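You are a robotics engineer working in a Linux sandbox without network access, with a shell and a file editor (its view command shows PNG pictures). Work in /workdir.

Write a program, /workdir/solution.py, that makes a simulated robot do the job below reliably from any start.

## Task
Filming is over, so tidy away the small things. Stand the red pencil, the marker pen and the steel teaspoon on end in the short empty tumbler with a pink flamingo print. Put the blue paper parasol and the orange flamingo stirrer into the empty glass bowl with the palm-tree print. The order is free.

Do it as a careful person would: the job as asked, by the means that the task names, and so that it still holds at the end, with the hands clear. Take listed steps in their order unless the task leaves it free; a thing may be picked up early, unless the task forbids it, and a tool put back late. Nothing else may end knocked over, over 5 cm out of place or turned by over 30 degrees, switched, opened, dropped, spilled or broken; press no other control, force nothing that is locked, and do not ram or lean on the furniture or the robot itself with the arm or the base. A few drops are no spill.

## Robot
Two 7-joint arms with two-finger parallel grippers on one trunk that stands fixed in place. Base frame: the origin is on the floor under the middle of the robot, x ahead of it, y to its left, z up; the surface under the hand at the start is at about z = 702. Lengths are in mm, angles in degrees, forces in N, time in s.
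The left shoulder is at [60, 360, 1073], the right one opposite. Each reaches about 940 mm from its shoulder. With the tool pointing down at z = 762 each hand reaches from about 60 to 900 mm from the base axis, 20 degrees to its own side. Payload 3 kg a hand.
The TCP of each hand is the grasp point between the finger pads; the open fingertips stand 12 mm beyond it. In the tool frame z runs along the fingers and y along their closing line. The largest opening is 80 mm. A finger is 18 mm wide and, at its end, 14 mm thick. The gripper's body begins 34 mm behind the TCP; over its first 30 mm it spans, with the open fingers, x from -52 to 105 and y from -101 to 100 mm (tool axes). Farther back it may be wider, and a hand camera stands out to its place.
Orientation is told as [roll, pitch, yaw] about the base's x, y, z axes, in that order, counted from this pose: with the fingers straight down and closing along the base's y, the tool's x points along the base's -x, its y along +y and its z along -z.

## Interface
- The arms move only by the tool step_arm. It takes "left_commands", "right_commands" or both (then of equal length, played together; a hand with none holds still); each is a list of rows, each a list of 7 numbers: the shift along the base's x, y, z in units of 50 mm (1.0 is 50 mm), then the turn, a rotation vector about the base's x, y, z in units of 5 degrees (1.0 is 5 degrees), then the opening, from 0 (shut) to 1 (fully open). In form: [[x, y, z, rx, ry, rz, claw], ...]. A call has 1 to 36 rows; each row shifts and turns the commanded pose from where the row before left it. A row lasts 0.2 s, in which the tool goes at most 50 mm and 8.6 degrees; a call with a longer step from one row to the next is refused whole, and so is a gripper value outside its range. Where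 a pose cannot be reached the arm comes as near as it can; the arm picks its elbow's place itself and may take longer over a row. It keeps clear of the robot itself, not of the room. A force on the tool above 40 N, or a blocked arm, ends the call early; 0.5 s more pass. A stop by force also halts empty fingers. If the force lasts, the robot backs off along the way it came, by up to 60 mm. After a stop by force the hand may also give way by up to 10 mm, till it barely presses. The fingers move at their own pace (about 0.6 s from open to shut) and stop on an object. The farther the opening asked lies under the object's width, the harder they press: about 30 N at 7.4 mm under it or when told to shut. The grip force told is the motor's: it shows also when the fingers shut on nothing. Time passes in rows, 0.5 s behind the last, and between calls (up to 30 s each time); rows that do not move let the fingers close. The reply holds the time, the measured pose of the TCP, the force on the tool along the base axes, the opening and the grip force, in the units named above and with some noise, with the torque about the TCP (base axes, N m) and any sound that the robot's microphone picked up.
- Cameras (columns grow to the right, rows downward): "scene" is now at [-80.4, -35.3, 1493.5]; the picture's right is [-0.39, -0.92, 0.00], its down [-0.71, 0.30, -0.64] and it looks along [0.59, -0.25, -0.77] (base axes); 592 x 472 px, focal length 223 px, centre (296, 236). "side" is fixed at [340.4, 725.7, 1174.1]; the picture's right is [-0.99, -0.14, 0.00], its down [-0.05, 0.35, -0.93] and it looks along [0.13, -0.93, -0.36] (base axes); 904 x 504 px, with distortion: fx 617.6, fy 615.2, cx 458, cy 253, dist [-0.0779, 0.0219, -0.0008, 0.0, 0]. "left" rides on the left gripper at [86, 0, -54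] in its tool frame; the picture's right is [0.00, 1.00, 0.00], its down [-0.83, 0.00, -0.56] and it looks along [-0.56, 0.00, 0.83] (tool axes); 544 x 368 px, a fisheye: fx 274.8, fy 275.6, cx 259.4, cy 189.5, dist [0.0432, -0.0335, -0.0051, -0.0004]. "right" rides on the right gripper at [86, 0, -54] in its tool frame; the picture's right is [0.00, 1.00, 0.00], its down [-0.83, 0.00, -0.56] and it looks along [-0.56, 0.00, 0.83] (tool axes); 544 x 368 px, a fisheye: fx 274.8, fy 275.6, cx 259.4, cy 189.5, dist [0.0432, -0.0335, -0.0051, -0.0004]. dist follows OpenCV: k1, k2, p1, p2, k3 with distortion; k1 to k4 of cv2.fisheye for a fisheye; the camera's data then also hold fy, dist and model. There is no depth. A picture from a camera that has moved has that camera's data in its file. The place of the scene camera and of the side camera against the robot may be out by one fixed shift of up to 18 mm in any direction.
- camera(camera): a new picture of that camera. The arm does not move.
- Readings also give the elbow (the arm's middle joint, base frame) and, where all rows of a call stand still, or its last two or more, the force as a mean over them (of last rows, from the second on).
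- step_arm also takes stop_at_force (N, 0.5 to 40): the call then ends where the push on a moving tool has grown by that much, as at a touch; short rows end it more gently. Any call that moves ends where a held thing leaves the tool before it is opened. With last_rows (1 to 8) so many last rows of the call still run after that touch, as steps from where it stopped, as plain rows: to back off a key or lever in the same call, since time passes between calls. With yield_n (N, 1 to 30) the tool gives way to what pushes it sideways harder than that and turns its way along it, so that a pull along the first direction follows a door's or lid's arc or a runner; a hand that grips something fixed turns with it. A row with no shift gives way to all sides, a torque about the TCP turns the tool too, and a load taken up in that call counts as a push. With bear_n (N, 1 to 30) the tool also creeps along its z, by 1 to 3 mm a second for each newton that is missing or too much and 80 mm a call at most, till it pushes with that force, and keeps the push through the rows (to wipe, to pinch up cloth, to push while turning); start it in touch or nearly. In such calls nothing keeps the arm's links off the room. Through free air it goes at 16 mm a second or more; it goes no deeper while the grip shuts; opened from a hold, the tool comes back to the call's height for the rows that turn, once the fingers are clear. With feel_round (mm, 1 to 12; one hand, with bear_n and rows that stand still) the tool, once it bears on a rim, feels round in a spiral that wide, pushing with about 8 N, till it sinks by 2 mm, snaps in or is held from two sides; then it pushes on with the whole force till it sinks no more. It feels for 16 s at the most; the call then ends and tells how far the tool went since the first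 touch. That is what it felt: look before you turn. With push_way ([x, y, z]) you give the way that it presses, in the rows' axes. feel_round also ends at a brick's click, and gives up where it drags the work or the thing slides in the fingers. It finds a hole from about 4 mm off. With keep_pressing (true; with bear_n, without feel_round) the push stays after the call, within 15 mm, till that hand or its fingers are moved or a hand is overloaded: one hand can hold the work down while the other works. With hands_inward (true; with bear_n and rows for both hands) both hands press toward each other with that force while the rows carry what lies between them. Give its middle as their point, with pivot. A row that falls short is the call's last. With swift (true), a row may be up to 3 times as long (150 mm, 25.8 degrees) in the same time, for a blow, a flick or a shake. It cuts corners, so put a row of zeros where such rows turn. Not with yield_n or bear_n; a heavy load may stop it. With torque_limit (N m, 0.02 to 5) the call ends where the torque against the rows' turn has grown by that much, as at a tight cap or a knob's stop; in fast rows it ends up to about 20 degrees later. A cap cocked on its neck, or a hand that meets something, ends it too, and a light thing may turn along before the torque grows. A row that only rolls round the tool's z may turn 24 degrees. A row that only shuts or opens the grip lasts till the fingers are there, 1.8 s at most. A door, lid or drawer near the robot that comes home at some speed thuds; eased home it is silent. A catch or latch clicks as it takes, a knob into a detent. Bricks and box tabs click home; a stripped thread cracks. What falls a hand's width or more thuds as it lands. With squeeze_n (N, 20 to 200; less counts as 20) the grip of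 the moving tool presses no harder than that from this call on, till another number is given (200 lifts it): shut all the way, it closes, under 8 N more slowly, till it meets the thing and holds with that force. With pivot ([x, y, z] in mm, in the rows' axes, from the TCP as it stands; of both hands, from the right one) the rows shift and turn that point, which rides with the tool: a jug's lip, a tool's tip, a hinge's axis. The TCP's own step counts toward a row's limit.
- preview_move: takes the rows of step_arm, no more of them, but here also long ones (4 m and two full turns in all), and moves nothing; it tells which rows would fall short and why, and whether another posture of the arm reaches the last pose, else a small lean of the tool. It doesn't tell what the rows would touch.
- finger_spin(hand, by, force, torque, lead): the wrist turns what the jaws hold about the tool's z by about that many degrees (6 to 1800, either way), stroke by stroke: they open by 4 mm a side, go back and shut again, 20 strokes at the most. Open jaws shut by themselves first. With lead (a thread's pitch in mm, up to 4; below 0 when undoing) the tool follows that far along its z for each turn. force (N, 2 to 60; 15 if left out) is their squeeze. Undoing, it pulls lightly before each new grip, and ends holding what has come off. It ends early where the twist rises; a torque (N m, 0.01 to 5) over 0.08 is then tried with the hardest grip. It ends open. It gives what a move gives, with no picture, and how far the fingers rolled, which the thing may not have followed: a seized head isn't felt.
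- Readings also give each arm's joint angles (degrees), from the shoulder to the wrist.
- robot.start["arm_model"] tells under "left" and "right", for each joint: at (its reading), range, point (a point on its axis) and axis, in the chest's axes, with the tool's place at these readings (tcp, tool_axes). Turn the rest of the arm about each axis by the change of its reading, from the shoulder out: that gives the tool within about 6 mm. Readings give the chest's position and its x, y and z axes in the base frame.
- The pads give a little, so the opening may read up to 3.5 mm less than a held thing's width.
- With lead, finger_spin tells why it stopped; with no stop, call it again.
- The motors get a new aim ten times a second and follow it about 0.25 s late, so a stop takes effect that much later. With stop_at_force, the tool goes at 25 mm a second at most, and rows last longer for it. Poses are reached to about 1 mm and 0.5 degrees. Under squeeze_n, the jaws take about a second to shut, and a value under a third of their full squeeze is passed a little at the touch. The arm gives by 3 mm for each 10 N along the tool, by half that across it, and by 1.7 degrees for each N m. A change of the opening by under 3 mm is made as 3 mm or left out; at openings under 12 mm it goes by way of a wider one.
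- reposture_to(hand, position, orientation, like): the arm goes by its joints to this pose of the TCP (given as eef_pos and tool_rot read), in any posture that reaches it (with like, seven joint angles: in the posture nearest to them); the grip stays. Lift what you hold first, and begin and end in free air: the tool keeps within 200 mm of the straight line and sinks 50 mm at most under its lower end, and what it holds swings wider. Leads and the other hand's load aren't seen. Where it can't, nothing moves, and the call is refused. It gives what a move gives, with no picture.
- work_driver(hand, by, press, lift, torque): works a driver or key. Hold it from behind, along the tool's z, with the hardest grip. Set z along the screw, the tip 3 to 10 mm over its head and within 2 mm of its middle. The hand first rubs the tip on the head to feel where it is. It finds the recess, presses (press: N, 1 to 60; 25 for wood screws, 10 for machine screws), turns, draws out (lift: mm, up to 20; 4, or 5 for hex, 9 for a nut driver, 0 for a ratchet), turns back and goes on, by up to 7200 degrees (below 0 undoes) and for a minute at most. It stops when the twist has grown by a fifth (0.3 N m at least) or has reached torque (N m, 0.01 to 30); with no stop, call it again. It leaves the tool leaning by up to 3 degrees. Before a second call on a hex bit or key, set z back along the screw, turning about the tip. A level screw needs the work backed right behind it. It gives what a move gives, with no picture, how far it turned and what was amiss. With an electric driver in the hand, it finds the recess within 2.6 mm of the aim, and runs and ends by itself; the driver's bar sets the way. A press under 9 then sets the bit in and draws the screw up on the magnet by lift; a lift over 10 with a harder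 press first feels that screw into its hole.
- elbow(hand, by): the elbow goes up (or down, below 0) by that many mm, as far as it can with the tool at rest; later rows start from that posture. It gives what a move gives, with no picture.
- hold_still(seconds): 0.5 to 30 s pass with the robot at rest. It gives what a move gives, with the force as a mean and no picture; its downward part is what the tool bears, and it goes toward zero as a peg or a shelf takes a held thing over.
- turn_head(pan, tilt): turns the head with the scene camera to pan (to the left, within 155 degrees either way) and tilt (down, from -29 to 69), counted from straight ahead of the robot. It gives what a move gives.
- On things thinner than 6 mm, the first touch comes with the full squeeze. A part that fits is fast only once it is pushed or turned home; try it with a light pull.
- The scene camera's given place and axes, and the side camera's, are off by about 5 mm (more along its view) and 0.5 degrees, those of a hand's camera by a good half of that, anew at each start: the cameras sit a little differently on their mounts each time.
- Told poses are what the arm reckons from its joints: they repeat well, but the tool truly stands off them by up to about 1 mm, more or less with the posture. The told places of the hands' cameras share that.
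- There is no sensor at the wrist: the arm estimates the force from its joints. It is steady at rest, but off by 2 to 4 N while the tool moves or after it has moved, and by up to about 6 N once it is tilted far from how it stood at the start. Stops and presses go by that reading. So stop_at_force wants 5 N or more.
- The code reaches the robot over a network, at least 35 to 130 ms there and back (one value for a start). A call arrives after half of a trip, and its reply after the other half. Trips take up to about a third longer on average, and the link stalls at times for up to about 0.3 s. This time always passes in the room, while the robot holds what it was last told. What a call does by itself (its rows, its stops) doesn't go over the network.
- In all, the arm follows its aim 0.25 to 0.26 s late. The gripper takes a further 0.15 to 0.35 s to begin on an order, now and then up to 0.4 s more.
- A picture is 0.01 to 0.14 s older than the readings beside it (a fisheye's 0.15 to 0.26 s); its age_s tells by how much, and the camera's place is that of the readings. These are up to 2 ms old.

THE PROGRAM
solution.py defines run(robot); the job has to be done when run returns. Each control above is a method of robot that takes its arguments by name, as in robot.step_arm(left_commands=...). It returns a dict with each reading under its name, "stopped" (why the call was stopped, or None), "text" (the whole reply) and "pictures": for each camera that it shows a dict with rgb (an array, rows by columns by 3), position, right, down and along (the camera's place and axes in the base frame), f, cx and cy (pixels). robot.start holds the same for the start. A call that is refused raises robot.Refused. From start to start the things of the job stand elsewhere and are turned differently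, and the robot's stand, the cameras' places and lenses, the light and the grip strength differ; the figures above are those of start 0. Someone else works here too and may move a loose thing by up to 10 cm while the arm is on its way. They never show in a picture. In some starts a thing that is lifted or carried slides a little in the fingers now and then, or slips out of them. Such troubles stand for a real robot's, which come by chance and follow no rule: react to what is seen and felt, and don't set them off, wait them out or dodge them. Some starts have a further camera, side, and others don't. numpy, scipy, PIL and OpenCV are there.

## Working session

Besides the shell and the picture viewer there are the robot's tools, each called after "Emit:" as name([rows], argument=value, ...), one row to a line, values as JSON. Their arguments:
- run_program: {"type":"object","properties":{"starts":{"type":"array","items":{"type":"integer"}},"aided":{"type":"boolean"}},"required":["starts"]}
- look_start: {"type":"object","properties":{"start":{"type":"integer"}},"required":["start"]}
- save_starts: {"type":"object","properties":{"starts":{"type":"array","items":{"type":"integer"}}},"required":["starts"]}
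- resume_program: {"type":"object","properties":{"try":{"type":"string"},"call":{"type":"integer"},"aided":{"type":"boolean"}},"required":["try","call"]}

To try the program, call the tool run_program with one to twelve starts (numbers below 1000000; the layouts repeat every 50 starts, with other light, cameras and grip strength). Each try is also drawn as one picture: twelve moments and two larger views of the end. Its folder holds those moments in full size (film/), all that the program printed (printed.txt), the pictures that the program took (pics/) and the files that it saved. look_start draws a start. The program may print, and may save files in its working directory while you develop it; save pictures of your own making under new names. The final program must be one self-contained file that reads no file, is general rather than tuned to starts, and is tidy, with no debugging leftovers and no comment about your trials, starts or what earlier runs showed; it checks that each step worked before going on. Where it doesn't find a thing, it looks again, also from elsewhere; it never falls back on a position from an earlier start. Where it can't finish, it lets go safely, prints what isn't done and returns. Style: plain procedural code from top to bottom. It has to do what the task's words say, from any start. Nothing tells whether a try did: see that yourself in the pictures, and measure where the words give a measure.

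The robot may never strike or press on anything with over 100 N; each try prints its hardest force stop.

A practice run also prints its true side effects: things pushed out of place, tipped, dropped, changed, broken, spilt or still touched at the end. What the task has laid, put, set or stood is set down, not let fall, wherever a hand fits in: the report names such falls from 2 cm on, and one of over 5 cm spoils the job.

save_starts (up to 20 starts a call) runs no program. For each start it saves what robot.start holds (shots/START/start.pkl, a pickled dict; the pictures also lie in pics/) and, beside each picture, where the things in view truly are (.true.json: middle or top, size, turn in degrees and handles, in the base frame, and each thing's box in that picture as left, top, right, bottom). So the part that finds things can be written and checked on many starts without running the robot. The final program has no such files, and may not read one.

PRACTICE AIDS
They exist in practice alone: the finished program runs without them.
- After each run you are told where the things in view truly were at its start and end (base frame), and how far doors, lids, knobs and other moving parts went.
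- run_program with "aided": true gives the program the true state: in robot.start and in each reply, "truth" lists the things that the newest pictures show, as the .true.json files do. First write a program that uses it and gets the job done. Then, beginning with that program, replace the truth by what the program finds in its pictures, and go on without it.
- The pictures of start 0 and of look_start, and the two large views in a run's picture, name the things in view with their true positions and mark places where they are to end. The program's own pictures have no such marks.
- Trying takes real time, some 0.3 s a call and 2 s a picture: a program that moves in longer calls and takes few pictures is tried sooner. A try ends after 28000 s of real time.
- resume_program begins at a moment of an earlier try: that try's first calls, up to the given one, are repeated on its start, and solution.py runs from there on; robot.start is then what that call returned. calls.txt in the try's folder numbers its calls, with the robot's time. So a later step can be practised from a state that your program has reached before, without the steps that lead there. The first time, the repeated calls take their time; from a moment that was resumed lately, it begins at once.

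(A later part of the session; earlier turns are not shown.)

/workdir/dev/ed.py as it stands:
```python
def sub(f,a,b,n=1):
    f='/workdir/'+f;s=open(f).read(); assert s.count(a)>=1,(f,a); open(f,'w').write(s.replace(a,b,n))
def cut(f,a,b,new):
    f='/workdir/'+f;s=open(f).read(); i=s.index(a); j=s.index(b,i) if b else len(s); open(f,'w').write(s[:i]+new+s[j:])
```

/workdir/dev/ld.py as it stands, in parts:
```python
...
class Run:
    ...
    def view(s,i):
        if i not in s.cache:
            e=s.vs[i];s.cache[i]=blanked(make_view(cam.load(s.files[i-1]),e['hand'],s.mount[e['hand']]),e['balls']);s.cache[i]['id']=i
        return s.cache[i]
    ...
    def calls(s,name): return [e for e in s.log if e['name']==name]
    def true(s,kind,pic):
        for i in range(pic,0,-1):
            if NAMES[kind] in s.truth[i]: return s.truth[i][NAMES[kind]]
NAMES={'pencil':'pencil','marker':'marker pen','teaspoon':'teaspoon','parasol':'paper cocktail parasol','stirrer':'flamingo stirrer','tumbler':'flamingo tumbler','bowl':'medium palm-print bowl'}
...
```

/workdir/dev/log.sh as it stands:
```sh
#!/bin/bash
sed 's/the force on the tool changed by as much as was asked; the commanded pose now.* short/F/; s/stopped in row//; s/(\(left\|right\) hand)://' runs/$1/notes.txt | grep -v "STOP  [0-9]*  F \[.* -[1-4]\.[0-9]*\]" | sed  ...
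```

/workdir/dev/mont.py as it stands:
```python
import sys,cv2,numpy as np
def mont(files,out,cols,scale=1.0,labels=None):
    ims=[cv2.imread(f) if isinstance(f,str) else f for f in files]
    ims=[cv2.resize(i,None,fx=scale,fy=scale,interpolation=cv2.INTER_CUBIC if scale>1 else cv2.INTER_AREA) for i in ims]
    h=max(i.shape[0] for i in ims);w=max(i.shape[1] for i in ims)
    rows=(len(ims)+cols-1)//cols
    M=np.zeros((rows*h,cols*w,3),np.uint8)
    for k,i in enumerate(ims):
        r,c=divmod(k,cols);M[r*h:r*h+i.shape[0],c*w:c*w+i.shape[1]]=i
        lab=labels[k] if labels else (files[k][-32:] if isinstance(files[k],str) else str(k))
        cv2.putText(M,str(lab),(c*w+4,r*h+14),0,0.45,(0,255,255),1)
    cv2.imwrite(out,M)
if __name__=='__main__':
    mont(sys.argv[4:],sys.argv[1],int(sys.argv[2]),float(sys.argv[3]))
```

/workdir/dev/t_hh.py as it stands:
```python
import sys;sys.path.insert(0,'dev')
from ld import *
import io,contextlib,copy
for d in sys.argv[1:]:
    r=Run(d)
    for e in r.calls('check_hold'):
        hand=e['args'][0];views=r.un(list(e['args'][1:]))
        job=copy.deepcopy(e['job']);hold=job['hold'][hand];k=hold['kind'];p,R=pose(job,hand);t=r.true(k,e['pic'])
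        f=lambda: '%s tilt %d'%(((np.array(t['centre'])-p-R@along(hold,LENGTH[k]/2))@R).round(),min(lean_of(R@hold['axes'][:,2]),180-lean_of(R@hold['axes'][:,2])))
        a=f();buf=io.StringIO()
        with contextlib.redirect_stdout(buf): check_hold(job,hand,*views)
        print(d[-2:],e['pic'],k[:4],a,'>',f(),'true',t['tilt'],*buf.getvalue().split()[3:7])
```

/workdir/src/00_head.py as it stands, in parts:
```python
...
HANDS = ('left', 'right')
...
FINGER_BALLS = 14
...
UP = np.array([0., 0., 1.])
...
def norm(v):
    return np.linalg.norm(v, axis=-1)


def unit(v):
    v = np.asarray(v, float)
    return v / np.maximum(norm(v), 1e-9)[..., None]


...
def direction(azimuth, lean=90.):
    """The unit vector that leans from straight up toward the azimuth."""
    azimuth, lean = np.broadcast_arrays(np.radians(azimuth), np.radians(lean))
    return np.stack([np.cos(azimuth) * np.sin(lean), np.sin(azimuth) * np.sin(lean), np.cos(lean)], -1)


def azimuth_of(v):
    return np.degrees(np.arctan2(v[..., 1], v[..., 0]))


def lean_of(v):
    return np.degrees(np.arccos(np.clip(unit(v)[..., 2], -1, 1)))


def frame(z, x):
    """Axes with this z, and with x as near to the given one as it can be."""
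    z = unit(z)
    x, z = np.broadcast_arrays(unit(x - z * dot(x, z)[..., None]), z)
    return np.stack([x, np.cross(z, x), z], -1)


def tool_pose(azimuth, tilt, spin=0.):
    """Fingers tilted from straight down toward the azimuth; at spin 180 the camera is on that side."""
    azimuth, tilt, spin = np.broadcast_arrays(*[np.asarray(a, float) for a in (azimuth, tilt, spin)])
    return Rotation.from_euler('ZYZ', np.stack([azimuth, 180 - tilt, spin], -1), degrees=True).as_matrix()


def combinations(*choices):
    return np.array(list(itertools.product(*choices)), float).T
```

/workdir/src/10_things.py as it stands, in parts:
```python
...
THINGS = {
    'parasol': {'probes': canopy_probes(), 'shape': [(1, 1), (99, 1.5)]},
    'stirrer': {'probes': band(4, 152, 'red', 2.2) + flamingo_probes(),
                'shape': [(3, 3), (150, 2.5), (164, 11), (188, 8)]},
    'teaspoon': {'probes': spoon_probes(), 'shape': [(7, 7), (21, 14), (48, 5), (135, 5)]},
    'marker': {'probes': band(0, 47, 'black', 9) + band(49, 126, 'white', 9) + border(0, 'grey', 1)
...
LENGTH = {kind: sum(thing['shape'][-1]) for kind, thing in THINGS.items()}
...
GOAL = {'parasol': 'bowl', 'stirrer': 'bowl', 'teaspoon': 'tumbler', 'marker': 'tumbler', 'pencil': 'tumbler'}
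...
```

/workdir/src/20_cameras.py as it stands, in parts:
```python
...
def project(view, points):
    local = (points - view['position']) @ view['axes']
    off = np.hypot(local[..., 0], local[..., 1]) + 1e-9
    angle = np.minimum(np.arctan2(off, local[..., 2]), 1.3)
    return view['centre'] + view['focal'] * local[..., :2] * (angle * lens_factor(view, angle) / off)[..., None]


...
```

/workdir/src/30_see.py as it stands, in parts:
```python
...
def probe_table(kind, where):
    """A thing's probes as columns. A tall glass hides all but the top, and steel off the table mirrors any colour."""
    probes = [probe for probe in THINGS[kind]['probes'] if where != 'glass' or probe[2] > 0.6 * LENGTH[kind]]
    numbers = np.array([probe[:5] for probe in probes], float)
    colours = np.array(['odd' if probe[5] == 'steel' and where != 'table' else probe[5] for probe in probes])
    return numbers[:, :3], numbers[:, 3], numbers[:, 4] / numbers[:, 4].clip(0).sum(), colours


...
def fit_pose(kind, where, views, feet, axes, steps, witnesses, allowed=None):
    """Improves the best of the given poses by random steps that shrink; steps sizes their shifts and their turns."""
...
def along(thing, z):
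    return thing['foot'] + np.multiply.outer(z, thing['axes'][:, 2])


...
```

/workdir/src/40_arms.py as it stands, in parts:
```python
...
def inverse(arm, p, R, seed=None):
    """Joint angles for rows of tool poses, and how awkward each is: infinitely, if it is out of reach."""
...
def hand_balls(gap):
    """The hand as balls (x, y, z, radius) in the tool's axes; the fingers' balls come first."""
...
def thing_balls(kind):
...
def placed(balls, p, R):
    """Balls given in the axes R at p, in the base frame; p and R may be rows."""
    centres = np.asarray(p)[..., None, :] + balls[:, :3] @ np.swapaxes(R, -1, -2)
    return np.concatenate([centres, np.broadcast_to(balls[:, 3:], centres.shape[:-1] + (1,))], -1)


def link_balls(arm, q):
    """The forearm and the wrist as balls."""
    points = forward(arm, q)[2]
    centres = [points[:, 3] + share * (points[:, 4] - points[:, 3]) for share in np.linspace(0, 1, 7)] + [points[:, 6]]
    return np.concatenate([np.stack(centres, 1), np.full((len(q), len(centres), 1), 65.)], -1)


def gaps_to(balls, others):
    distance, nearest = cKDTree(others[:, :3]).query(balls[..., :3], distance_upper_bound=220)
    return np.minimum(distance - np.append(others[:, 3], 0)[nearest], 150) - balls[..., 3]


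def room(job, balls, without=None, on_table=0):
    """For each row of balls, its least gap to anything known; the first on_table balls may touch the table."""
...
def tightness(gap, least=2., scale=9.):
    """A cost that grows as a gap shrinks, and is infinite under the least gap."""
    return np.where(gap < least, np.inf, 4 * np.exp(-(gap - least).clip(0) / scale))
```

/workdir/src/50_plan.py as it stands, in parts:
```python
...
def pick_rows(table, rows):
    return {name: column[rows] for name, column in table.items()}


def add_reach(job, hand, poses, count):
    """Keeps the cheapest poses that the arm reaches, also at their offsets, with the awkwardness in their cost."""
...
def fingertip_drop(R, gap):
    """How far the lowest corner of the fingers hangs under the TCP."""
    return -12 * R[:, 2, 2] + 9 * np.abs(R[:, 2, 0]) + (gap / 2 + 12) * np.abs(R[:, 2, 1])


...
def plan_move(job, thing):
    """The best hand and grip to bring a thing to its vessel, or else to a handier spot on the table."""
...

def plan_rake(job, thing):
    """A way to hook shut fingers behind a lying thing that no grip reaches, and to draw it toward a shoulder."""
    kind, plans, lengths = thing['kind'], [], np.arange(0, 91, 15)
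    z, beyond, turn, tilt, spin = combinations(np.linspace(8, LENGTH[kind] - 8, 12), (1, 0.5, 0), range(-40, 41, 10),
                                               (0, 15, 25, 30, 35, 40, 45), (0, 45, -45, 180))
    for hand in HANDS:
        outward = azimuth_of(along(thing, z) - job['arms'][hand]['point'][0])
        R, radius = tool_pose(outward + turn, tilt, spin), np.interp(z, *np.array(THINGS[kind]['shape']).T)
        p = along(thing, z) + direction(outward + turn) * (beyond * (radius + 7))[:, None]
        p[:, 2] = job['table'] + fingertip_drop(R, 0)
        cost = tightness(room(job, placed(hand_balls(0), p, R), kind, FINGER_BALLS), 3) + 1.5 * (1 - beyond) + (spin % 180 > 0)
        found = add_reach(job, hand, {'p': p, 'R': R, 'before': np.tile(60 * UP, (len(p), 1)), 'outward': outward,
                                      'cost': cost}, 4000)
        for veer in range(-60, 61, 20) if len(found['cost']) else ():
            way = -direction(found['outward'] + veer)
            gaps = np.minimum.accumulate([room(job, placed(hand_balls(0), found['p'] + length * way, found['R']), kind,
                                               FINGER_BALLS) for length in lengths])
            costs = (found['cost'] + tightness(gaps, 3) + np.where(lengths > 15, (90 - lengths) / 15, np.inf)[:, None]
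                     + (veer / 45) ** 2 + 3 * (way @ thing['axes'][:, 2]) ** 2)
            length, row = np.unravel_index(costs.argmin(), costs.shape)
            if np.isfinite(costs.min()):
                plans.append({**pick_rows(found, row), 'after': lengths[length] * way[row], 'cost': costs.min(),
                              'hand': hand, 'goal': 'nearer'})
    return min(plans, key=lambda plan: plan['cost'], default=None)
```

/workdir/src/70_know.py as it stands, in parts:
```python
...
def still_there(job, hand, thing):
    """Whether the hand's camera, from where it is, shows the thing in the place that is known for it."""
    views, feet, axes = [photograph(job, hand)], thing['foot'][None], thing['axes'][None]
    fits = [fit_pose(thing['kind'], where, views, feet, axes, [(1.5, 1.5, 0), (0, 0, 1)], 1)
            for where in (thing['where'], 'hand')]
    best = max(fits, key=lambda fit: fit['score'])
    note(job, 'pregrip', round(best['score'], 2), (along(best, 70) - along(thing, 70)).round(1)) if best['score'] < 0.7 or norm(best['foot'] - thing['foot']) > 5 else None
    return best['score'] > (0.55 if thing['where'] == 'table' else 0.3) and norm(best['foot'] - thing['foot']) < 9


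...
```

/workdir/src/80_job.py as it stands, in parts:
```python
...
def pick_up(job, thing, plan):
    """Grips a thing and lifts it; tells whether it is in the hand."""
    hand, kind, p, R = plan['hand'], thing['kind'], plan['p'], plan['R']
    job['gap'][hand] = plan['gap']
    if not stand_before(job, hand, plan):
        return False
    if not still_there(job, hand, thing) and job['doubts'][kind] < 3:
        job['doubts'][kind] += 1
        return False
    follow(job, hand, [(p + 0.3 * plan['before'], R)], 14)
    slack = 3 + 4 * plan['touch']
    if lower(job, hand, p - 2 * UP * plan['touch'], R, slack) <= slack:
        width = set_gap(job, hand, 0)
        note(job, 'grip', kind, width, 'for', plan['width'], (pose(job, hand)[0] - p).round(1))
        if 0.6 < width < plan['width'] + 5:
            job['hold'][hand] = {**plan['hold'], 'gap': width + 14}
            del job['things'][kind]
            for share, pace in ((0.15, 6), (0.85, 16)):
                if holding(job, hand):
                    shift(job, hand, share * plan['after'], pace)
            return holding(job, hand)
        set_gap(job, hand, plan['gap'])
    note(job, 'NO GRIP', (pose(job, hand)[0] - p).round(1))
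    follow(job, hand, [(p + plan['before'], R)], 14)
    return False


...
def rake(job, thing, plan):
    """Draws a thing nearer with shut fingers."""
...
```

Emit:
run_program(starts=[3,6,14,7,8,10], aided=true)

```text
start 3: the program ran to its end; ended at 658 s after 212 calls; force stops 0; side effects: none; picture: runs/012_start3/film.png
truly, at the start (base frame, mm): pencil middle [515.0, 187.0, 706.0], turned -170.0 degrees; flamingo tumbler middle [698.0, 145.0, 745.0], turned 3.0 degrees; marker pen middle [271.0, -17.0, 711.0], turned -102.0 degrees; teaspoon middle [914.0, 151.0, 709.0], turned 53.0 degrees; paper cocktail parasol middle [871.0, 19.0, 830.0], turned -85.0 degrees; medium palm-print bowl middle [525.0, -174.0, 742.0], turned -166.0 degrees; flamingo stirrer middle [888.0, 29.0, 808.0], turned -89.0 degrees; palm-print tumbler middle [470.0, -350.0, 745.0], turned -90.0 degrees; small palm-print bowl middle [310.0, -180.0, 738.0], turned -90.0 degrees; small flamingo bowl middle [330.0, -340.0, 738.0], turned -90.0 degrees; potted climbing plant middle [740.0, -470.0, 815.0], turned -90.0 degrees; small nursery pot middle [545.0, -520.0, 744.0], turned -90.0 degrees; spotted paper straw middle [892.0, 15.0, 825.0], turned -88.0 degrees; big palm-print bowl middle [850.0, -206.0, 758.0], turned -90.0 degrees
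truly, at the end (base frame, mm): pencil middle [709.0, 131.0, 782.0], turned -58.0 degrees; flamingo tumbler middle [695.0, 152.0, 745.0], turned 17.0 degrees; marker pen middle [682.0, 132.0, 779.0], turned 27.0 degrees; teaspoon middle [705.0, 169.0, 770.0], turned -86.0 degrees; paper cocktail parasol middle [519.0, -170.0, 725.0], turned 135.0 degrees; medium palm-print bowl middle [525.0, -174.0, 742.0], turned -166.0 degrees; flamingo stirrer middle [491.0, -164.0, 760.0], turned 165.0 degrees; flour scoop middle [380.0, -570.0, 723.0], turned -90.0 degrees; small nursery pot middle [545.0, -520.0, 744.0], turned -90.0 degrees; wooden spoon middle [250.0, -570.0, 710.0], turned -90.0 degrees; small flamingo bowl middle [330.0, -340.0, 738.0], turned -90.0 degrees; palm-print tumbler middle [470.0, -350.0, 745.0], turned -90.0 degrees; potted tradescantia middle [316.0, -862.0, 863.0], turned -90.0 degrees; kitchen scale tare button middle [499.0, -780.0, 721.0], slid to -0.0 (shut 0.0, open 2.0)
truly, parts that move: kitchen scale tare button slides from 0 (shut) to 2 (open) mm: -0 at the start, -0 to -0 on the way, -0 at the end; left table drawer slides from 0 (shut) to 300 (open) mm: 0 at the start, 0 to 0 on the way, 0 at the end; pull-out reading board slides from 0 (shut) to 150 (open) mm: 150 at the start, 150 to 150 on the way, 150 at the end
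All put away.

start 6: the program ran to its end; ended at 606 s after 196 calls; force stops 0; side effects: none; picture: runs/012_start6/film.png
truly, at the start (base frame, mm): pencil middle [514.0, 216.0, 706.0], turned -6.0 degrees; flamingo tumbler middle [617.0, 105.0, 745.0], turned 110.0 degrees; marker pen middle [433.0, 84.0, 711.0], turned -171.0 degrees; teaspoon middle [838.0, 194.0, 709.0], turned -145.0 degrees; paper cocktail parasol middle [871.0, 19.0, 830.0], turned -85.0 degrees; medium palm-print bowl middle [559.0, -184.0, 742.0], turned 163.0 degrees; flamingo stirrer middle [888.0, 29.0, 808.0], turned -89.0 degrees; spotted paper straw middle [892.0, 15.0, 825.0], turned -88.0 degrees; big palm-print bowl middle [850.0, -206.0, 758.0], turned -90.0 degrees; tall flamingo glass middle [879.0, 20.0, 782.0], turned -90.0 degrees; palm-print tumbler middle [470.0, -350.0, 745.0], turned -90.0 degrees
truly, at the end (base frame, mm): pencil middle [597.0, 107.0, 789.0], turned -49.0 degrees; flamingo tumbler middle [617.0, 105.0, 745.0], turned 110.0 degrees; marker pen middle [633.0, 117.0, 774.0], turned 83.0 degrees; teaspoon middle [598.0, 109.0, 770.0], turned 23.0 degrees; paper cocktail parasol middle [553.0, -180.0, 725.0], turned -33.0 degrees; medium palm-print bowl middle [559.0, -184.0, 742.0], turned 163.0 degrees; flamingo stirrer middle [525.0, -173.0, 758.0], turned 166.0 degrees; flour scoop middle [380.0, -570.0, 723.0], turned -90.0 degrees; small nursery pot middle [545.0, -520.0, 744.0], turned -90.0 degrees; wooden spoon middle [250.0, -570.0, 710.0], turned -90.0 degrees; small flamingo bowl middle [330.0, -340.0, 738.0], turned -90.0 degrees; palm-print tumbler middle [470.0, -350.0, 745.0], turned -90.0 degrees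; potted tradescantia middle [316.0, -862.0, 863.0], turned -90.0 degrees; kitchen scale tare button middle [499.0, -780.0, 721.0], slid to -0.0 (shut 0.0, open 2.0)
truly, parts that move: kitchen scale tare button slides from 0 (shut) to 2 (open) mm: -0 at the start, -0 to -0 on the way, -0 at the end; left table drawer slides from 0 (shut) to 300 (open) mm: 0 at the start, 0 to 0 on the way, 0 at the end; pull-out reading board slides from 0 (shut) to 150 (open) mm: 150 at the start, 150 to 150 on the way, 150 at the end
All put away.

start 14: the program ran to its end; ended at 643 s after 207 calls; force stops 0; side effects: none; picture: runs/012_start14/film.png
truly, at the start (base frame, mm): pencil middle [277.0, 122.0, 706.0], turned -115.0 degrees; flamingo tumbler middle [551.0, 167.0, 745.0], turned 65.0 degrees; marker pen middle [262.0, -73.0, 711.0], turned -58.0 degrees; teaspoon middle [820.0, 69.0, 709.0], turned -165.0 degrees; paper cocktail parasol middle [871.0, -31.0, 830.0], turned -85.0 degrees; medium palm-print bowl middle [591.0, -132.0, 742.0], turned -136.0 degrees; flamingo stirrer middle [888.0, -21.0, 808.0], turned -89.0 degrees; palm-print tumbler middle [470.0, -400.0, 745.0], turned -90.0 degrees; small palm-print bowl middle [310.0, -230.0, 738.0], turned -90.0 degrees; small flamingo bowl middle [330.0, -390.0, 738.0], turned -90.0 degrees; big palm-print bowl middle [850.0, -256.0, 758.0], turned -90.0 degrees
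truly, at the end (base frame, mm): pencil middle [541.0, 178.0, 792.0], turned -105.0 degrees; flamingo tumbler middle [551.0, 167.0, 745.0], turned 65.0 degrees; marker pen middle [549.0, 184.0, 774.0], turned -42.0 degrees; teaspoon middle [538.0, 178.0, 769.0], turned -60.0 degrees; paper cocktail parasol middle [584.0, -135.0, 725.0], turned 32.0 degrees; medium palm-print bowl middle [591.0, -132.0, 742.0], turned -136.0 degrees; flamingo stirrer middle [557.0, -147.0, 759.0], turned -165.0 degrees; flour scoop middle [380.0, -620.0, 723.0], turned -90.0 degrees; small nursery pot middle [545.0, -570.0, 744.0], turned -90.0 degrees; small flamingo bowl middle [330.0, -390.0, 738.0], turned -90.0 degrees; palm-print tumbler middle [470.0, -400.0, 745.0], turned -90.0 degrees; wooden spoon middle [250.0, -620.0, 710.0], turned -90.0 degrees; potted climbing plant middle [740.0, -520.0, 815.0], turned -90.0 degrees
truly, parts that move: left table drawer slides from 0 (shut) to 300 (open) mm: 0 at the start, 0 to 0 on the way, 0 at the end; pull-out reading board slides from 0 (shut) to 150 (open) mm: 150 at the start, 150 to 150 on the way, 150 at the end
All put away.

start 7: the program ran to its end; ended at 581 s after 187 calls; force stops 0; side effects: none; picture: runs/012_start7/film.png
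truly, at the start (base frame, mm): pencil middle [400.0, 243.0, 706.0], turned -103.0 degrees; flamingo tumbler middle [669.0, 9.0, 745.0], turned 176.0 degrees; marker pen middle [473.0, -76.0, 711.0], turned 114.0 degrees; teaspoon middle [539.0, 260.0, 709.0], turned -11.0 degrees; paper cocktail parasol middle [871.0, 120.0, 830.0], turned -85.0 degrees; medium palm-print bowl middle [625.0, -175.0, 742.0], turned -85.0 degrees; flamingo stirrer middle [888.0, 129.0, 808.0], turned -89.0 degrees; palm-print tumbler middle [470.0, -250.0, 745.0], turned -90.0 degrees; potted climbing plant middle [740.0, -370.0, 815.0], turned -90.0 degrees; big palm-print bowl middle [850.0, -105.0, 758.0], turned -90.0 degrees; small nursery pot middle [545.0, -420.0, 744.0], turned -90.0 degrees; small flamingo bowl middle [330.0, -240.0, 738.0], turned -90.0 degrees; small palm-print bowl middle [310.0, -80.0, 738.0], turned -90.0 degrees; flamingo tumbler middle [929.0, -260.0, 745.0], turned -90.0 degrees; spotted paper straw middle [892.0, 115.0, 825.0], turned -88.0 degrees
truly, at the end (base frame, mm): pencil middle [665.0, -7.0, 787.0], turned -107.0 degrees; flamingo tumbler middle [669.0, 9.0, 745.0], turned 176.0 degrees; marker pen middle [651.0, 16.0, 776.0], turned 114.0 degrees; teaspoon middle [661.0, 22.0, 769.0], turned -53.0 degrees; paper cocktail parasol middle [633.0, -170.0, 725.0], turned -134.0 degrees; medium palm-print bowl middle [625.0, -175.0, 742.0], turned -85.0 degrees; flamingo stirrer middle [589.0, -174.0, 759.0], turned 179.0 degrees; potted tradescantia middle [316.0, -762.0, 863.0], turned -90.0 degrees; flour scoop middle [380.0, -470.0, 723.0], turned -90.0 degrees; kitchen scale tare button middle [499.0, -680.0, 721.0], slid to -0.0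 (shut 0.0, open 2.0); wooden spoon middle [250.0, -470.0, 710.0], turned -90.0 degrees; small nursery pot middle [545.0, -420.0, 744.0], turned -90.0 degrees; kitchen scale middle [585.0, -625.0, 711.0], turned -90.0 degrees
truly, parts that move: kitchen scale tare button slides from 0 (shut) to 2 (open) mm: -0 at the start, -0 to -0 on the way, -0 at the end; left table drawer slides from 0 (shut) to 300 (open) mm: 0 at the start, 0 to 0 on the way, 0 at the end; pull-out reading board slides from 0 (shut) to 150 (open) mm: 150 at the start, 150 to 150 on the way, 150 at the end
All put away.

start 8: the program ran to its end; ended at 749 s after 218 calls; force stops 1, the hardest at 40 N; side effects: none; picture: runs/012_start8/film.png
truly, at the start (base frame, mm): pencil middle [563.0, 87.0, 706.0], turned 74.0 degrees; flamingo tumbler middle [744.0, -13.0, 745.0], turned 87.0 degrees; marker pen middle [428.0, -159.0, 711.0], turned 97.0 degrees; teaspoon middle [735.0, 187.0, 709.0], turned 5.0 degrees; paper cocktail parasol middle [871.0, -30.0, 830.0], turned -85.0 degrees; medium palm-print bowl middle [611.0, -256.0, 742.0], turned 83.0 degrees; flamingo stirrer middle [888.0, -21.0, 808.0], turned -89.0 degrees; palm-print tumbler middle [470.0, -400.0, 745.0], turned -90.0 degrees; potted climbing plant middle [740.0, -520.0, 815.0], turned -90.0 degrees
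truly, at the end (base frame, mm): pencil middle [734.0, -38.0, 784.0], turned 96.0 degrees; flamingo tumbler middle [744.0, -13.0, 745.0], turned 87.0 degrees; marker pen middle [766.0, -11.0, 778.0], turned 54.0 degrees; teaspoon middle [744.0, -29.0, 767.0], turned 82.0 degrees; paper cocktail parasol middle [613.0, -257.0, 725.0], turned -11.0 degrees; medium palm-print bowl middle [611.0, -256.0, 742.0], turned 83.0 degrees; flamingo stirrer middle [581.0, -235.0, 758.0], turned 82.0 degrees; flour scoop middle [380.0, -620.0, 723.0], turned -90.0 degrees; small nursery pot middle [545.0, -570.0, 744.0], turned -90.0 degrees; small flamingo bowl middle [330.0, -390.0, 738.0], turned -90.0 degrees; palm-print tumbler middle [470.0, -400.0, 745.0], turned -90.0 degrees; wooden spoon middle [250.0, -620.0, 710.0], turned -90.0 degrees; potted climbing plant middle [740.0, -520.0, 815.0], turned -90.0 degrees
truly, parts that move: left table drawer slides from 0 (shut) to 300 (open) mm: 0 at the start, 0 to 0 on the way, 0 at the end; pull-out reading board slides from 0 (shut) to 150 (open) mm: 150 at the start, 150 to 150 on the way, 150 at the end
All put away.

start 10: the program ran to its end; ended at 659 s after 201 calls; force stops 0; side effects: none; picture: runs/012_start10/film.png
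truly, at the start (base frame, mm): pencil middle [427.0, 222.0, 706.0], turned 5.0 degrees; flamingo tumbler middle [625.0, -10.0, 745.0], turned 141.0 degrees; marker pen middle [488.0, 37.0, 711.0], turned -62.0 degrees; teaspoon middle [692.0, 119.0, 709.0], turned -28.0 degrees; paper cocktail parasol middle [871.0, 19.0, 830.0], turned -85.0 degrees; medium palm-print bowl middle [535.0, -183.0, 742.0], turned -97.0 degrees; flamingo stirrer middle [888.0, 29.0, 808.0], turned -89.0 degrees; palm-print tumbler middle [470.0, -350.0, 745.0], turned -90.0 degrees; small palm-print bowl middle [310.0, -180.0, 738.0], turned -90.0 degrees; spotted paper straw middle [892.0, 15.0, 825.0], turned -88.0 degrees; small flamingo bowl middle [330.0, -340.0, 738.0], turned -90.0 degrees; tall flamingo glass middle [879.0, 20.0, 782.0], turned -90.0 degrees
truly, at the end (base frame, mm): pencil middle [653.0, -17.0, 786.0], turned -47.0 degrees; flamingo tumbler middle [625.0, -10.0, 745.0], turned 141.0 degrees; marker pen middle [607.0, -2.0, 775.0], turned -69.0 degrees; teaspoon middle [619.0, 6.0, 768.0], turned -51.0 degrees; paper cocktail parasol middle [533.0, -180.0, 725.0], turned -84.0 degrees; medium palm-print bowl middle [535.0, -183.0, 742.0], turned -97.0 degrees; flamingo stirrer middle [525.0, -149.0, 758.0], turned 101.0 degrees; flour scoop middle [380.0, -570.0, 723.0], turned -90.0 degrees; small nursery pot middle [545.0, -520.0, 744.0], turned -90.0 degrees; wooden spoon middle [250.0, -570.0, 710.0], turned -90.0 degrees; small flamingo bowl middle [330.0, -340.0, 738.0], turned -90.0 degrees; palm-print tumbler middle [470.0, -350.0, 745.0], turned -90.0 degrees; potted tradescantia middle [316.0, -862.0, 863.0], turned -90.0 degrees; kitchen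 scale tare button middle [499.0, -780.0, 721.0], slid to -0.0 (shut 0.0, open 2.0)
truly, parts that move: kitchen scale tare button slides from 0 (shut) to 2 (open) mm: -0 at the start, -0 to -0 on the way, -0 at the end; left table drawer slides from 0 (shut) to 300 (open) mm: 0 at the start, 0 to 0 on the way, 0 at the end; pull-out reading board slides from 0 (shut) to 150 (open) mm: 150 at the start, 150 to 150 on the way, 150 at the end
All put away.
```

```bash
cd /workdir; cat > dev/odd.sh <<'E'
#!/bin/bash
# only the unusual lines of the notes
for d in runs/$1*; do echo "== $d"; bash dev/log.sh $(basename $d) | awk '
/ rec /{ if ($1>70) { best=0; for(i=4;i<=NF;i++){ if($i ~ /^(tum|bow|gla|tab)$/){ s=$(i+1); if($i!="tab"||$3=="parasol") s+=0.3; if(s>best) best=s } } if (best<0.72 && $3!="straw") print }; next}
/PLAN/{ if ($4=="NONE"||$5=="table"||$5=="nearer"||$9>7.5) print; next}
/ hold /{ if ($5>$4+0.12) print; next}
/lowered/{ if ($4>6) print; next}
/ place /{ if ($NF!=99 || $5>5) print; next}
/ grip /{ next}
/pregrip/{ if ($3<0.42) print; next}
/track glass 0.1[4-9]/{next}
/ glass \[/{next}
{print}'; done
E
bash dev/odd.sh 012
```

```text
== runs/012_start10
 162 track bowl 0.24 [ 4.6 -4.7]
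 170 track bowl 0.17 [-1.  1.]
 311 track tumbler 0.06 [56.5 97.6]
 354 right STOP  1  the held thing left the tool; the commanded pose is now the measured one short [-11.    5.4  79.2]
 354 LOST teaspoon [658. 138. 736.]
 375 track tumbler 0.08 [52.4 98.5]
 527 right STOP  15  F [  0.4  -0.6 -41.4]
 529 right STOP  9  F [-0.1 -0.2 -5.5]
 619 hold pencil 0.36 0.90 by 39.0 gap 5.6
== runs/012_start14
 118 track glass 0.2 [-2.7 -0.5]
 310 PLAN teaspoon left table cost 1.83 total 8.83 z 22 tilt -12 flip -1 gap 49
 316 pregrip 0.04 [-0.8  5.4  0. ]
 325 PLAN teaspoon left table cost 0.773 total 7.77 z 90 tilt -12 flip -1 gap 27
 516 right STOP  21  F [ 0.5 -0.4 -5.8]
== runs/012_start3
 298 PLAN teaspoon left nearer cost 13.6
 324 PLAN teaspoon left table cost 2.55 total 9.55 z 22 tilt 12 flip 1 gap 49
 336 left OFF [ 1.3 -0.8  3. ] 0.4 [  8.8  80.4  13.2  41.6 -29.5  57.8 -92.5]
 413 track tumbler 0.55 [-1.2  7.1]
 521 right STOP  16  F [ -0.4   0.2 -38.8]
 610 right STOP  12  F [  0.3   0.3 -55.8]
 613 track tumbler 0.15 [ 1.2 -1. ]
== runs/012_start6
 299 PLAN teaspoon left table cost 1.4 total 8.4 z 75 tilt -12 flip -1 gap 26
 392 track tumbler 0.26 [-2.5 -4.6]
 575 track tumbler 0.26 [ 4.4 -3.3]
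== runs/012_start7
 255 track bowl 0.2 [-0.5  0.1]
 459 right STOP  14  F [ -0.3  -0.2 -45. ]
 461 right STOP  9  F [ 0.1 -0.4 -8.1]
 461 lowered, short 8.1
== runs/012_start8
 120 track glass 0.2 [1.2 2.8]
 160 look left cost 13.6
 174 track bowl 0.14 [-2.9  3.1]
 199 rec parasol bow 0.27 [ 615. -256.  727.] [0.04 0.94 0.34]
 204 rec parasol bow 0.33 [ 615. -256.  727.] [0.05 0.94 0.35]
 228 track glass 0.23 [-5.2 -3.1]
 273 track bowl 0.22 [0.9 5. ]
 305 rec parasol bow 0.24 [ 613. -256.  726.] [0.05 0.92 0.4 ]
 345 left STOP  11  the force on the tool passed its limit at 40 N (the readings are from after the short [ 0.4  0.1 -2. ]
 468 track tumbler 0.11 [ 1.4 -1.1]
 533 pregrip 0.13 [0.2 0.1 0. ]
 554 rec pencil tab 0.71 [563.  85. 706.] [-0.27 -0.96  0.  ]
 581 pregrip 0.1 [-1.2  0.7  0. ]
 628 pregrip 0.09 [-2.1  1.4  0. ]
 676 pregrip 0.15 [-0.7  1.1  0. ]
 689 look left cost 11.4
```

```bash
cd /workdir && python3 dev/t_hh.py 012_start10 | tail -4; cat > dev/t_mv.py <<'E'
import sys;sys.path.insert(0,'dev')
from ld import *
# when did things move, by picture
for d in sys.argv[1:]:
    r=Run(d);last={}
    for pic,T in r.truth.items():
        for n,x in T.items():
            if n in [NAMES[k] for k in GOAL] or 'straw' in n: continue
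            if n in last and (norm(np.subtract(x['centre'],last[n][1]['centre']))>1.9 or abs(x['yaw']-last[n][1]['yaw'])>2): print(d,n,'between pics',last[n][0],pic,np.subtract(x['centre'],last[n][1]['centre']),x['yaw']-last[n][1]['yaw'])
            last[n]=(pic,x)
E
python3 dev/t_mv.py 012_start{3,6,7,8,10,14} 011_start{4,5,9}; bash dev/log.sh 012_start3 | sed -n '/ 298 /,/ 430 /p' | head -22
cat > dev/t_pg2.py <<'E'
import sys;sys.path.insert(0,'dev')
from ld import *
r=Run(sys.argv[1]);ims=[]
for e in r.calls('still_there'):
    if not e['out']:
        v=r.view(e['pic']+1);th=e['args'][1];im=v['rgb'].copy()
        for q in project(v,along(th,np.linspace(0,LENGTH[th['kind']],8))): cv2.circle(im,tuple(int(x) for x in q),2,(0,255,0),-1)
        ims.append(np.hstack([im,np.dstack([np.nan_to_num(v['maps']['red'],nan=.3)*255]*3).astype(np.uint8)]))
cv2.imwrite('view/a.png',np.vstack(ims[:2])[:,:,::-1])
E
python3 dev/t_pg2.py 012_start8
```

```text
10 28 stir [-2. -0. -1.] tilt 55 > [-2. -0. -1.] tilt 55 true 56 0.52 0.51 by 3.0
10 40 teas [ 0. -0.  0.] tilt 22 > [ 0. -0.  0.] tilt 22 true 68 0.56 0.56 by 5.0
10 49 mark [3. 2. 3.] tilt 10 > [3. 2. 3.] tilt 10 true 81 0.66 0.67 by 8.0
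10 58 penc [-9. -0. 16.] tilt 16 > [-2. -0. -2.] tilt 10 true 87 0.36 0.90 by 39.0
 298 rec teaspoon tab 0.88 [914. 149. 709.] [-0.59 -0.81  0.  ]
 298 PLAN teaspoon left nearer cost 13.6
 324 rec teaspoon tab 0.89 [812. 151. 709.] [-0.48 -0.88  0.  ]
 324 PLAN teaspoon left table cost 2.55 total 9.55 z 22 tilt 12 flip 1 gap 49
 336 left OFF [ 1.3 -0.8  3. ] 0.4 [  8.8  80.4  13.2  41.6 -29.5  57.8 -92.5]
 338 grip teaspoon 27.0 for 29.0 [1.1 0.1 1. ]
 362 rec teaspoon tab 0.72 [542.  39. 709.] [-1.    0.01  0.  ]
 362 PLAN teaspoon right tumbler cost 1.63 total 4.99 z 90 tilt 25 flip 1 gap 27
 399 grip teaspoon 6.4 for 7.0 [-0.3  0.   0.1]
 402 place teaspoon cost 3.3 tilt 49 az 90 change 99
 413 track tumbler 0.55 [-1.2  7.1]
 413 hold teaspoon 0.55 0.55 by 5.0 gap 6.4
 421 lowered, short 1.7
 447 rec teaspoon tum 0.63 tab 0.31 [693. 168. 772.] [-0.17  0.57  0.8 ]
 463 rec marker tab 0.96 [272. -17. 711.] [0.24 0.97 0.  ]
 463 PLAN marker right tumbler cost 1.93 total 4.02 z 118 tilt 35 flip 1 gap 38
 500 grip marker 15.7 for 18.0 [0.4 0.4 0.3]
 503 place marker cost 2.1 tilt 45 az 98 change 99
 514 hold marker 0.68 0.68 by 4.0 gap 15.7
 521 right STOP  16  F [ -0.4   0.2 -38.8]
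 524 lowered, short 2.2
 546 rec marker tum 0.60 tab 0.22 [689. 165. 773.] [0.06 0.43 0.9 ]Traceback (most recent call last):
  File "/workdir/dev/t_mv.py", line 9, in <module>
    if n in last and (norm(np.subtract(x['centre'],last[n][1]['centre']))>1.9 or abs(x['yaw']-last[n][1]['yaw'])>2): print(d,n,'between pics',last[n][0],pic,np.subtract(x['centre'],last[n][1]['centre']),x['yaw']-last[n][1]['yaw'])
                                                                                     ~^^^^^^^
KeyError: 'yaw'
```

View /workdir/view/a.png

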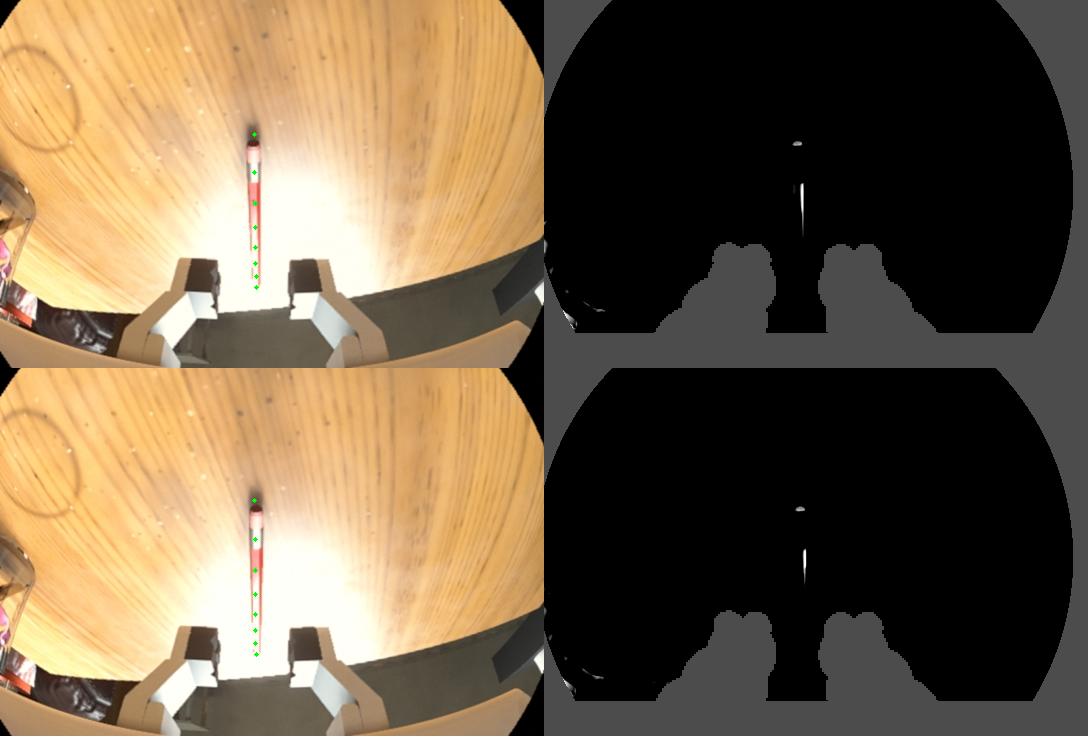

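```bash
cd /workdir && sed -i "s/abs(x\['yaw'\]-last\[n\]\[1\]\['yaw'\])>2/abs(x.get('yaw',0)-last[n][1].get('yaw',0))>2/; s/,x\['yaw'\]-last\[n\]\[1\]\['yaw'\])/,x.get('yaw',0)-last[n][1].get('yaw',0))/; s/if n in \[NAMES/if 'centre' not in x or n in [NAMES/" dev/t_mv.py; python3 dev/t_mv.py 012_start{3,6,7,8,10,14} 011_start{4,5,9}
python3 - <<'E'
import sys;sys.path.insert(0,'dev')
from ed import *
sub('src/30_see.py','''    """A thing's probes as columns. A tall glass hides all but the top, and steel off the table mirrors any colour."""''','''    """A thing's probes as columns. A tall glass hides all but the top; glare and raised steel show any colour."""''')
sub('src/30_see.py',"""    colours = np.array(['odd' if probe[5] == 'steel' and where != 'table' else probe[5] for probe in probes])
""","""    colours = np.array([probe[5] for probe in probes], 'U8')
    colours[(colours == 'steel') & (where != 'table') | (where == 'glare')] = 'odd'
""")
sub('src/70_know.py',"for where in (thing['where'], 'hand')]","for where in (thing['where'], 'glare')[:1 + (thing['where'] == 'table')]]")
sub('src/80_job.py',"p - 2 * UP * plan['touch']","p - UP * plan['touch']")
E
cat > dev/t_pg.py <<'E'
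import sys;sys.path.insert(0,'dev')
from ld import *
for d in sys.argv[1:]:
    r=Run(d);out=[]
    for e in r.calls('still_there'):
        th=e['args'][1];k=th['kind']
        if th['where']!='table': continue
        v=r.view(e['pic']+1);t=r.true(k,e['pic']+1)
        s=lambda off:[fit_pose(k,w,[v],th['foot'][None]+off,th['axes'][None],[(1.5,1.5,0),(0,0,1)],1)['score'] for w in('table','glare')]
        out.append('%s e%d %.2f %.2f (%.2f)'%(k[:3],norm(along(th,LENGTH[k]/2)-t['centre']),*s(0),max(max(s(o*th['axes'][:,0])) for o in (-35,35))))
    print(d[-2:],' | '.join(out))
E
python3 dev/t_pg.py 012_start{3,6,7,8,10,14} 011_start{4,5,9}
```

```text
012_start3 flamingo tumbler between pics 34 35 [-3.  7.  0.] 14.0
t3 tea e3 0.91 0.67 (0.06) | tea e0 0.93 0.78 (0.07) | mar e1 0.97 0.60 (0.05) | pen e1 0.86 0.58 (0.04)
t6 tea e1 0.97 0.78 (0.06) | tea e1 0.87 0.81 (0.07) | mar e2 0.99 0.35 (0.04) | pen e3 0.89 0.70 (0.06)
t7 tea e1 0.92 0.71 (0.06) | mar e1 0.96 0.42 (0.05) | pen e1 1.00 0.63 (0.03)
t8 tea e0 0.90 0.82 (0.15) | mar e1 0.96 0.46 (0.08) | pen e2 0.13 0.66 (0.04) | pen e2 0.10 0.59 (0.04) | pen e3 0.09 0.54 (0.04) | pen e3 0.15 0.60 (0.04)
10 tea e0 0.88 0.70 (0.05) | tea e0 0.87 0.75 (0.04) | mar e3 0.97 0.24 (0.04) | pen e1 0.93 0.73 (0.06)
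14 tea e51 0.00 0.04 (0.48) | tea e0 0.96 0.71 (0.05) | tea e1 0.91 0.76 (0.06) | mar e1 1.00 0.36 (0.05) | pen e2 1.00 0.58 (0.04)
t4 tea e73 0.02 0.04 (0.19) | tea e2 0.89 0.76 (0.09) | tea e2 0.92 0.85 (0.04) | mar e2 0.94 0.43 (0.05) | mar e1 0.95 0.36 (0.10) | pen e0 1.00 0.60 (0.04)
t5 tea e0 0.88 0.74 (0.11) | mar e1 0.97 0.41 (0.05) | pen e0 0.87 0.65 (0.21)
t9 tea e5 0.51 0.61 (0.11) | tea e3 0.83 0.77 (0.04) | mar e2 1.00 0.19 (0.08) | pen e1 1.00 0.60 (0.07)
```

```bash
cd /workdir && sed -i "s/(0.55 if thing\['where'\] == 'table' else 0.3)/(0.45 if thing['where'] == 'table' else 0.3)/" src/70_know.py; cat > dev/t_k.py <<'E'
import sys;sys.path.insert(0,'dev')
from ld import *
r=Run('012_start3')
e=[e for e in r.calls('plan_move') if e['args'][0]['kind']=='teaspoon'][0]
job,thing=e['job'],e['args'][0]
pl=plan_rake(job,thing);print({k:np.round(v,2) if not isinstance(v,str) else v for k,v in pl.items()},job['rims']['tumbler'])
arm=job['arms']['left']
for s in (0,.3,.6,1):
  p=pl['p']+s*pl['after'];q,aw=inverse(arm,p[None],pl['R'][None],pl['q']);j={**job,'rims':{'tumbler':job['rims']['tumbler']},'things':{}}
  print(s,q.round(),aw,room(j,placed(hand_balls(0),p[None],pl['R'][None]),None,999),room(j,link_balls(arm,q),None,999),link_balls(arm,q)[0,-3:].round().tolist())
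print(r.true('teaspoon',35),r.true('teaspoon',37))
E
python3 dev/t_k.py; awk '$2>296 && $2<326' runs/012_start3/calls.txt | tr '\n' ';'; ls runs/012_start3/film
```

```text
{'p': array([877.53,  98.8 , 719.82]), 'R': array([[-0.05,  0.92,  0.4 ],
       [ 0.93,  0.18, -0.31],
       [-0.35,  0.35, -0.87]]), 'before': array([ 0.,  0., 60.]), 'outward': np.float64(-17.72), 'cost': np.float64(13.6), 'q': array([ 14.47,  86.86,   6.24,  37.21,  11.85,  28.89, -78.44]), 'after': array([-19.15,  87.94,  -0.  ]), 'hand': 'left', 'goal': 'nearer'} [698.16 144.07 787.    35.5 ]
0 [[ 14.  87.   6.  37.  12.  29. -78.]] [1.48] [21.05] [10.75] [[658.0, 181.0, 887.0, 65.0], [716.0, 163.0, 862.0, 65.0], [838.0, 129.0, 806.0, 65.0]]
0.3 [[ 12.  80.   7.  50.  14.  23. -83.]] [0.6] [14.09] [12.69] [[654.0, 199.0, 895.0, 65.0], [709.0, 182.0, 865.0, 65.0], [832.0, 156.0, 806.0, 65.0]]
0.6 [[  9.  76.   8.  58.  16.  21. -87.]] [0.39] [10.05] [17.91] [[649.0, 218.0, 900.0, 65.0], [703.0, 202.0, 867.0, 65.0], [827.0, 182.0, 806.0, 65.0]]
1 [[  6.  72.  10.  65.  19.  18. -93.]] [0.27] [18.8] [31.63] [[644.0, 244.0, 907.0, 65.0], [696.0, 230.0, 870.0, 65.0], [819.0, 217.0, 806.0, 65.0]]
{'name': 'teaspoon', 'centre': [812.0, 154.0, 709.0], 'size': [140.0, 29.0, 14.0], 'yaw': 62.0, 'tilt': 18, 'foot_top_z': [698.0, 721.0], 'handles': [[803.0, 136.0, 709.0]]} {'name': 'teaspoon', 'centre': [812.0, 154.0, 709.0], 'size': [140.0, 29.0, 14.0], 'yaw': 62.0, 'tilt': 18, 'foot_top_z': [698.0, 721.0], 'handles': [[803.0, 136.0, 709.0]]}
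96 297.6 s step_arm;97 297.7 s camera;98 307.1 s step_arm;99 308.2 s step_arm;100 310.3 s step_arm;101 314.1 s step_arm;102 315.7 s step_arm;103 318.5 s step_arm;104 318.6 s camera;105 324.2 s step_arm;106 324.3 s camera;00_0s.png
01_22s.png
02_53s.png
03_107s.png
04_149s.png
05_181s.png
06_243s.png
07_287s.png
08_382s.png
09_454s.png
10_575s.png
11_658s.png
```

```bash
cd /workdir && python3 - <<'E'
import sys;sys.path.insert(0,'dev')
from ed import *
cut('src/50_plan.py','def plan_rake',None,'''def plan_rake(job, thing):
    """A way to set shut fingers behind a lying thing that no grip reaches, and to sweep it toward a shoulder."""
    kind, plans, lengths = thing['kind'], [], np.arange(0, 106, 15)
    z, veer, behind, turn, tilt, spin = combinations(np.linspace(5, LENGTH[kind] - 5, 10), range(-80, 81, 20), (16, 22, 30),
                                                     range(-40, 41, 10), (0, 15, 25, 30, 35, 40, 45), (0, 45, -45, 180))
    balls = placed(thing_balls(kind), thing['foot'], thing['axes'])
    for hand in HANDS:
        outward = azimuth_of(along(thing, z) - job['arms'][hand]['point'][0])
        R, way = tool_pose(outward + turn, tilt, spin), -direction(outward + veer)
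        p = along(thing, z) - way * behind[:, None]
        p[:, 2] = job['table'] + fingertip_drop(R, 0)
        cost = (tightness(gaps_to(placed(hand_balls(0)[:FINGER_BALLS], p, R), balls).min(-1), -3, 2) + behind / 30
                + (veer / 50) ** 2 + 3 * (way @ thing['axes'][:, 2]) ** 2 + (spin % 180 > 0))
        found = add_reach(job, hand, {'p': p, 'R': R, 'before': np.tile(60 * UP, (len(p), 1)), 'way': way, 'cost': cost}, 9000)
        if len(found['cost']):
            gaps = [room(job, placed(hand_balls(0), found['p'] + length * found['way'], found['R']), kind, FINGER_BALLS)
                    for length in lengths]
            costs = (found['cost'] + tightness(np.minimum.accumulate(gaps), 3)
                     + np.where(lengths > 30, (105 - lengths) / 15, np.inf)[:, None])
            length, row = np.unravel_index(costs.argmin(), costs.shape)
            plans.append({**pick_rows(found, row), 'after': lengths[length] * found['way'][row], 'cost': costs.min(),
                          'hand': hand, 'goal': 'nearer'})
    return min((plan for plan in plans if np.isfinite(plan['cost'])), key=lambda plan: plan['cost'], default=None)
''')
E
cat > dev/t_k.py <<'E'
import sys;sys.path.insert(0,'dev')
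from ld import *
import copy
r=Run('012_start3')
e=[e for e in r.calls('plan_move') if e['args'][0]['kind']=='teaspoon'][0]
job,thing=e['job'],e['args'][0];kind='teaspoon'
t0=time.time();pl=plan_rake(job,thing)
print(pl and (pl['goal'],pl['cost'].round(1),lean_of(-pl['R'][:,2]).round(),pl['after'].round(),pl['q'].round(),'z',(pl['p']-thing['foot'])@thing['axes'],room(job,link_balls(job['arms']['left'],pl['q'][None]))),round(time.time()-t0,1))
E
python3 dev/t_k.py | sed 's/np.float64//g'
```

```text
('nearer', (15.4), (35.0), array([ 14., 104.,  -0.]), array([ 14.,  88.,  11.,  36.,  20.,  28., -97.]), 'z', array([  7.55,  11.35, 149.11]), array([8.17])) 3.0
```

```bash
cd /workdir && python3 - <<'E'
import sys;sys.path.insert(0,'dev')
from ed import *
cut('src/50_plan.py','def plan_rake',None,'''def rake_poses(job, rake, share):
    """The tool's poses at this share of a raking stroke, in which the fingers come upright by and by."""
    R = tool_pose(rake['azimuth'], rake['tilt'] * (1 - 0.7 * share), rake['spin'])
    p = rake['start'] + 90 * share * rake['way']
    p[:, 2] = job['table'] + fingertip_drop(R, 0)
    return p, R


def plan_rake(job, thing):
    """A way to set shut fingers behind a lying thing that no grip reaches, and to sweep it toward a shoulder."""
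    kind, axis, plans = thing['kind'], thing['axes'][:, 2], []
    z, veer, behind, turn, tilt, spin = combinations(np.linspace(5, LENGTH[kind] - 5, 14), range(-45, 46, 15), (10, 14, 19, 25),
                                                     range(-40, 41, 10), (0, 15, 25, 30, 35, 40, 45), (0, 180))
    radius = np.interp(z, *np.array(THINGS[kind]['shape']).T)
    for hand in HANDS:
        outward = azimuth_of(along(thing, z) - job['arms'][hand]['point'][0])
        way = -direction(outward + veer)
        rakes = {'start': along(thing, z) - way * behind[:, None], 'way': way, 'azimuth': outward + turn, 'tilt': tilt, 'spin': spin}
        rakes['p'], rakes['R'] = rake_poses(job, rakes, 0)
        clearance = behind * norm(np.cross(way, axis)) - radius - 14 * np.abs(direction(outward + turn) @ axis)
        rakes['cost'] = tightness(clearance, -8, 5) + (veer / 50) ** 2 + 4 * (way @ axis) ** 2
        rakes = add_reach(job, hand, {**rakes, 'before': np.tile(60 * UP, (len(z), 1))}, 9000)
        if len(rakes['cost']):
            rakes['cost'] += tightness(np.min([room(job, placed(hand_balls(0), *rake_poses(job, rakes, share)), kind, FINGER_BALLS)
                                               for share in (0, 0.3, 0.6, 1)], 0), 3)
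            plans.append({**pick_rows(rakes, rakes['cost'].argmin(keepdims=True)), 'hand': hand, 'goal': 'nearer'})
    return min((plan for plan in plans if np.isfinite(plan['cost'])), key=lambda plan: plan['cost'], default=None)
''')
E
cat > dev/t_k.py <<'E'
import sys;sys.path.insert(0,'dev')
from ld import *
import copy
r=Run('012_start3')
e=[e for e in r.calls('plan_move') if e['args'][0]['kind']=='teaspoon'][0]
job,thing=e['job'],e['args'][0];kind='teaspoon'
for it in range(4):
  t0=time.time();pl=plan_move(job,thing)
  if pl: print(pl['goal'],pl['cost'],pl['z']);break
  pl=plan_rake(job,thing)
  if not pl: print(None);break
  pl={k:v[0] for k,v in pl.items()}
  print(pl['cost'].round(1),pl['tilt'],pl['way'],pl['q'].round(),'z',(pl['p']-thing['foot'])@thing['axes'],room(job,link_balls(job['arms']['left'],pl['q'][None])),round(time.time()-t0,1))
  for s in range(90):
      f=pl['start']+s*pl['way'];loc=(f-thing['foot'])@thing['axes'];d=thing['axes'][:,2];n=np.cross(UP,d);n=n*np.sign(n@pl['way']);pen=(f-thing['foot'])@n+8
      if pen>0 and loc[2]<150:
          c=along(thing,30);d=unit(along(thing,loc[2])+pen*n-c);thing['axes']=frame(d,np.cross(UP,d));thing['foot']=c-30*d
  print(along(thing,70),d)
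E
python3 dev/t_k.py | sed 's/np.float64//g'
```

```text
None
```

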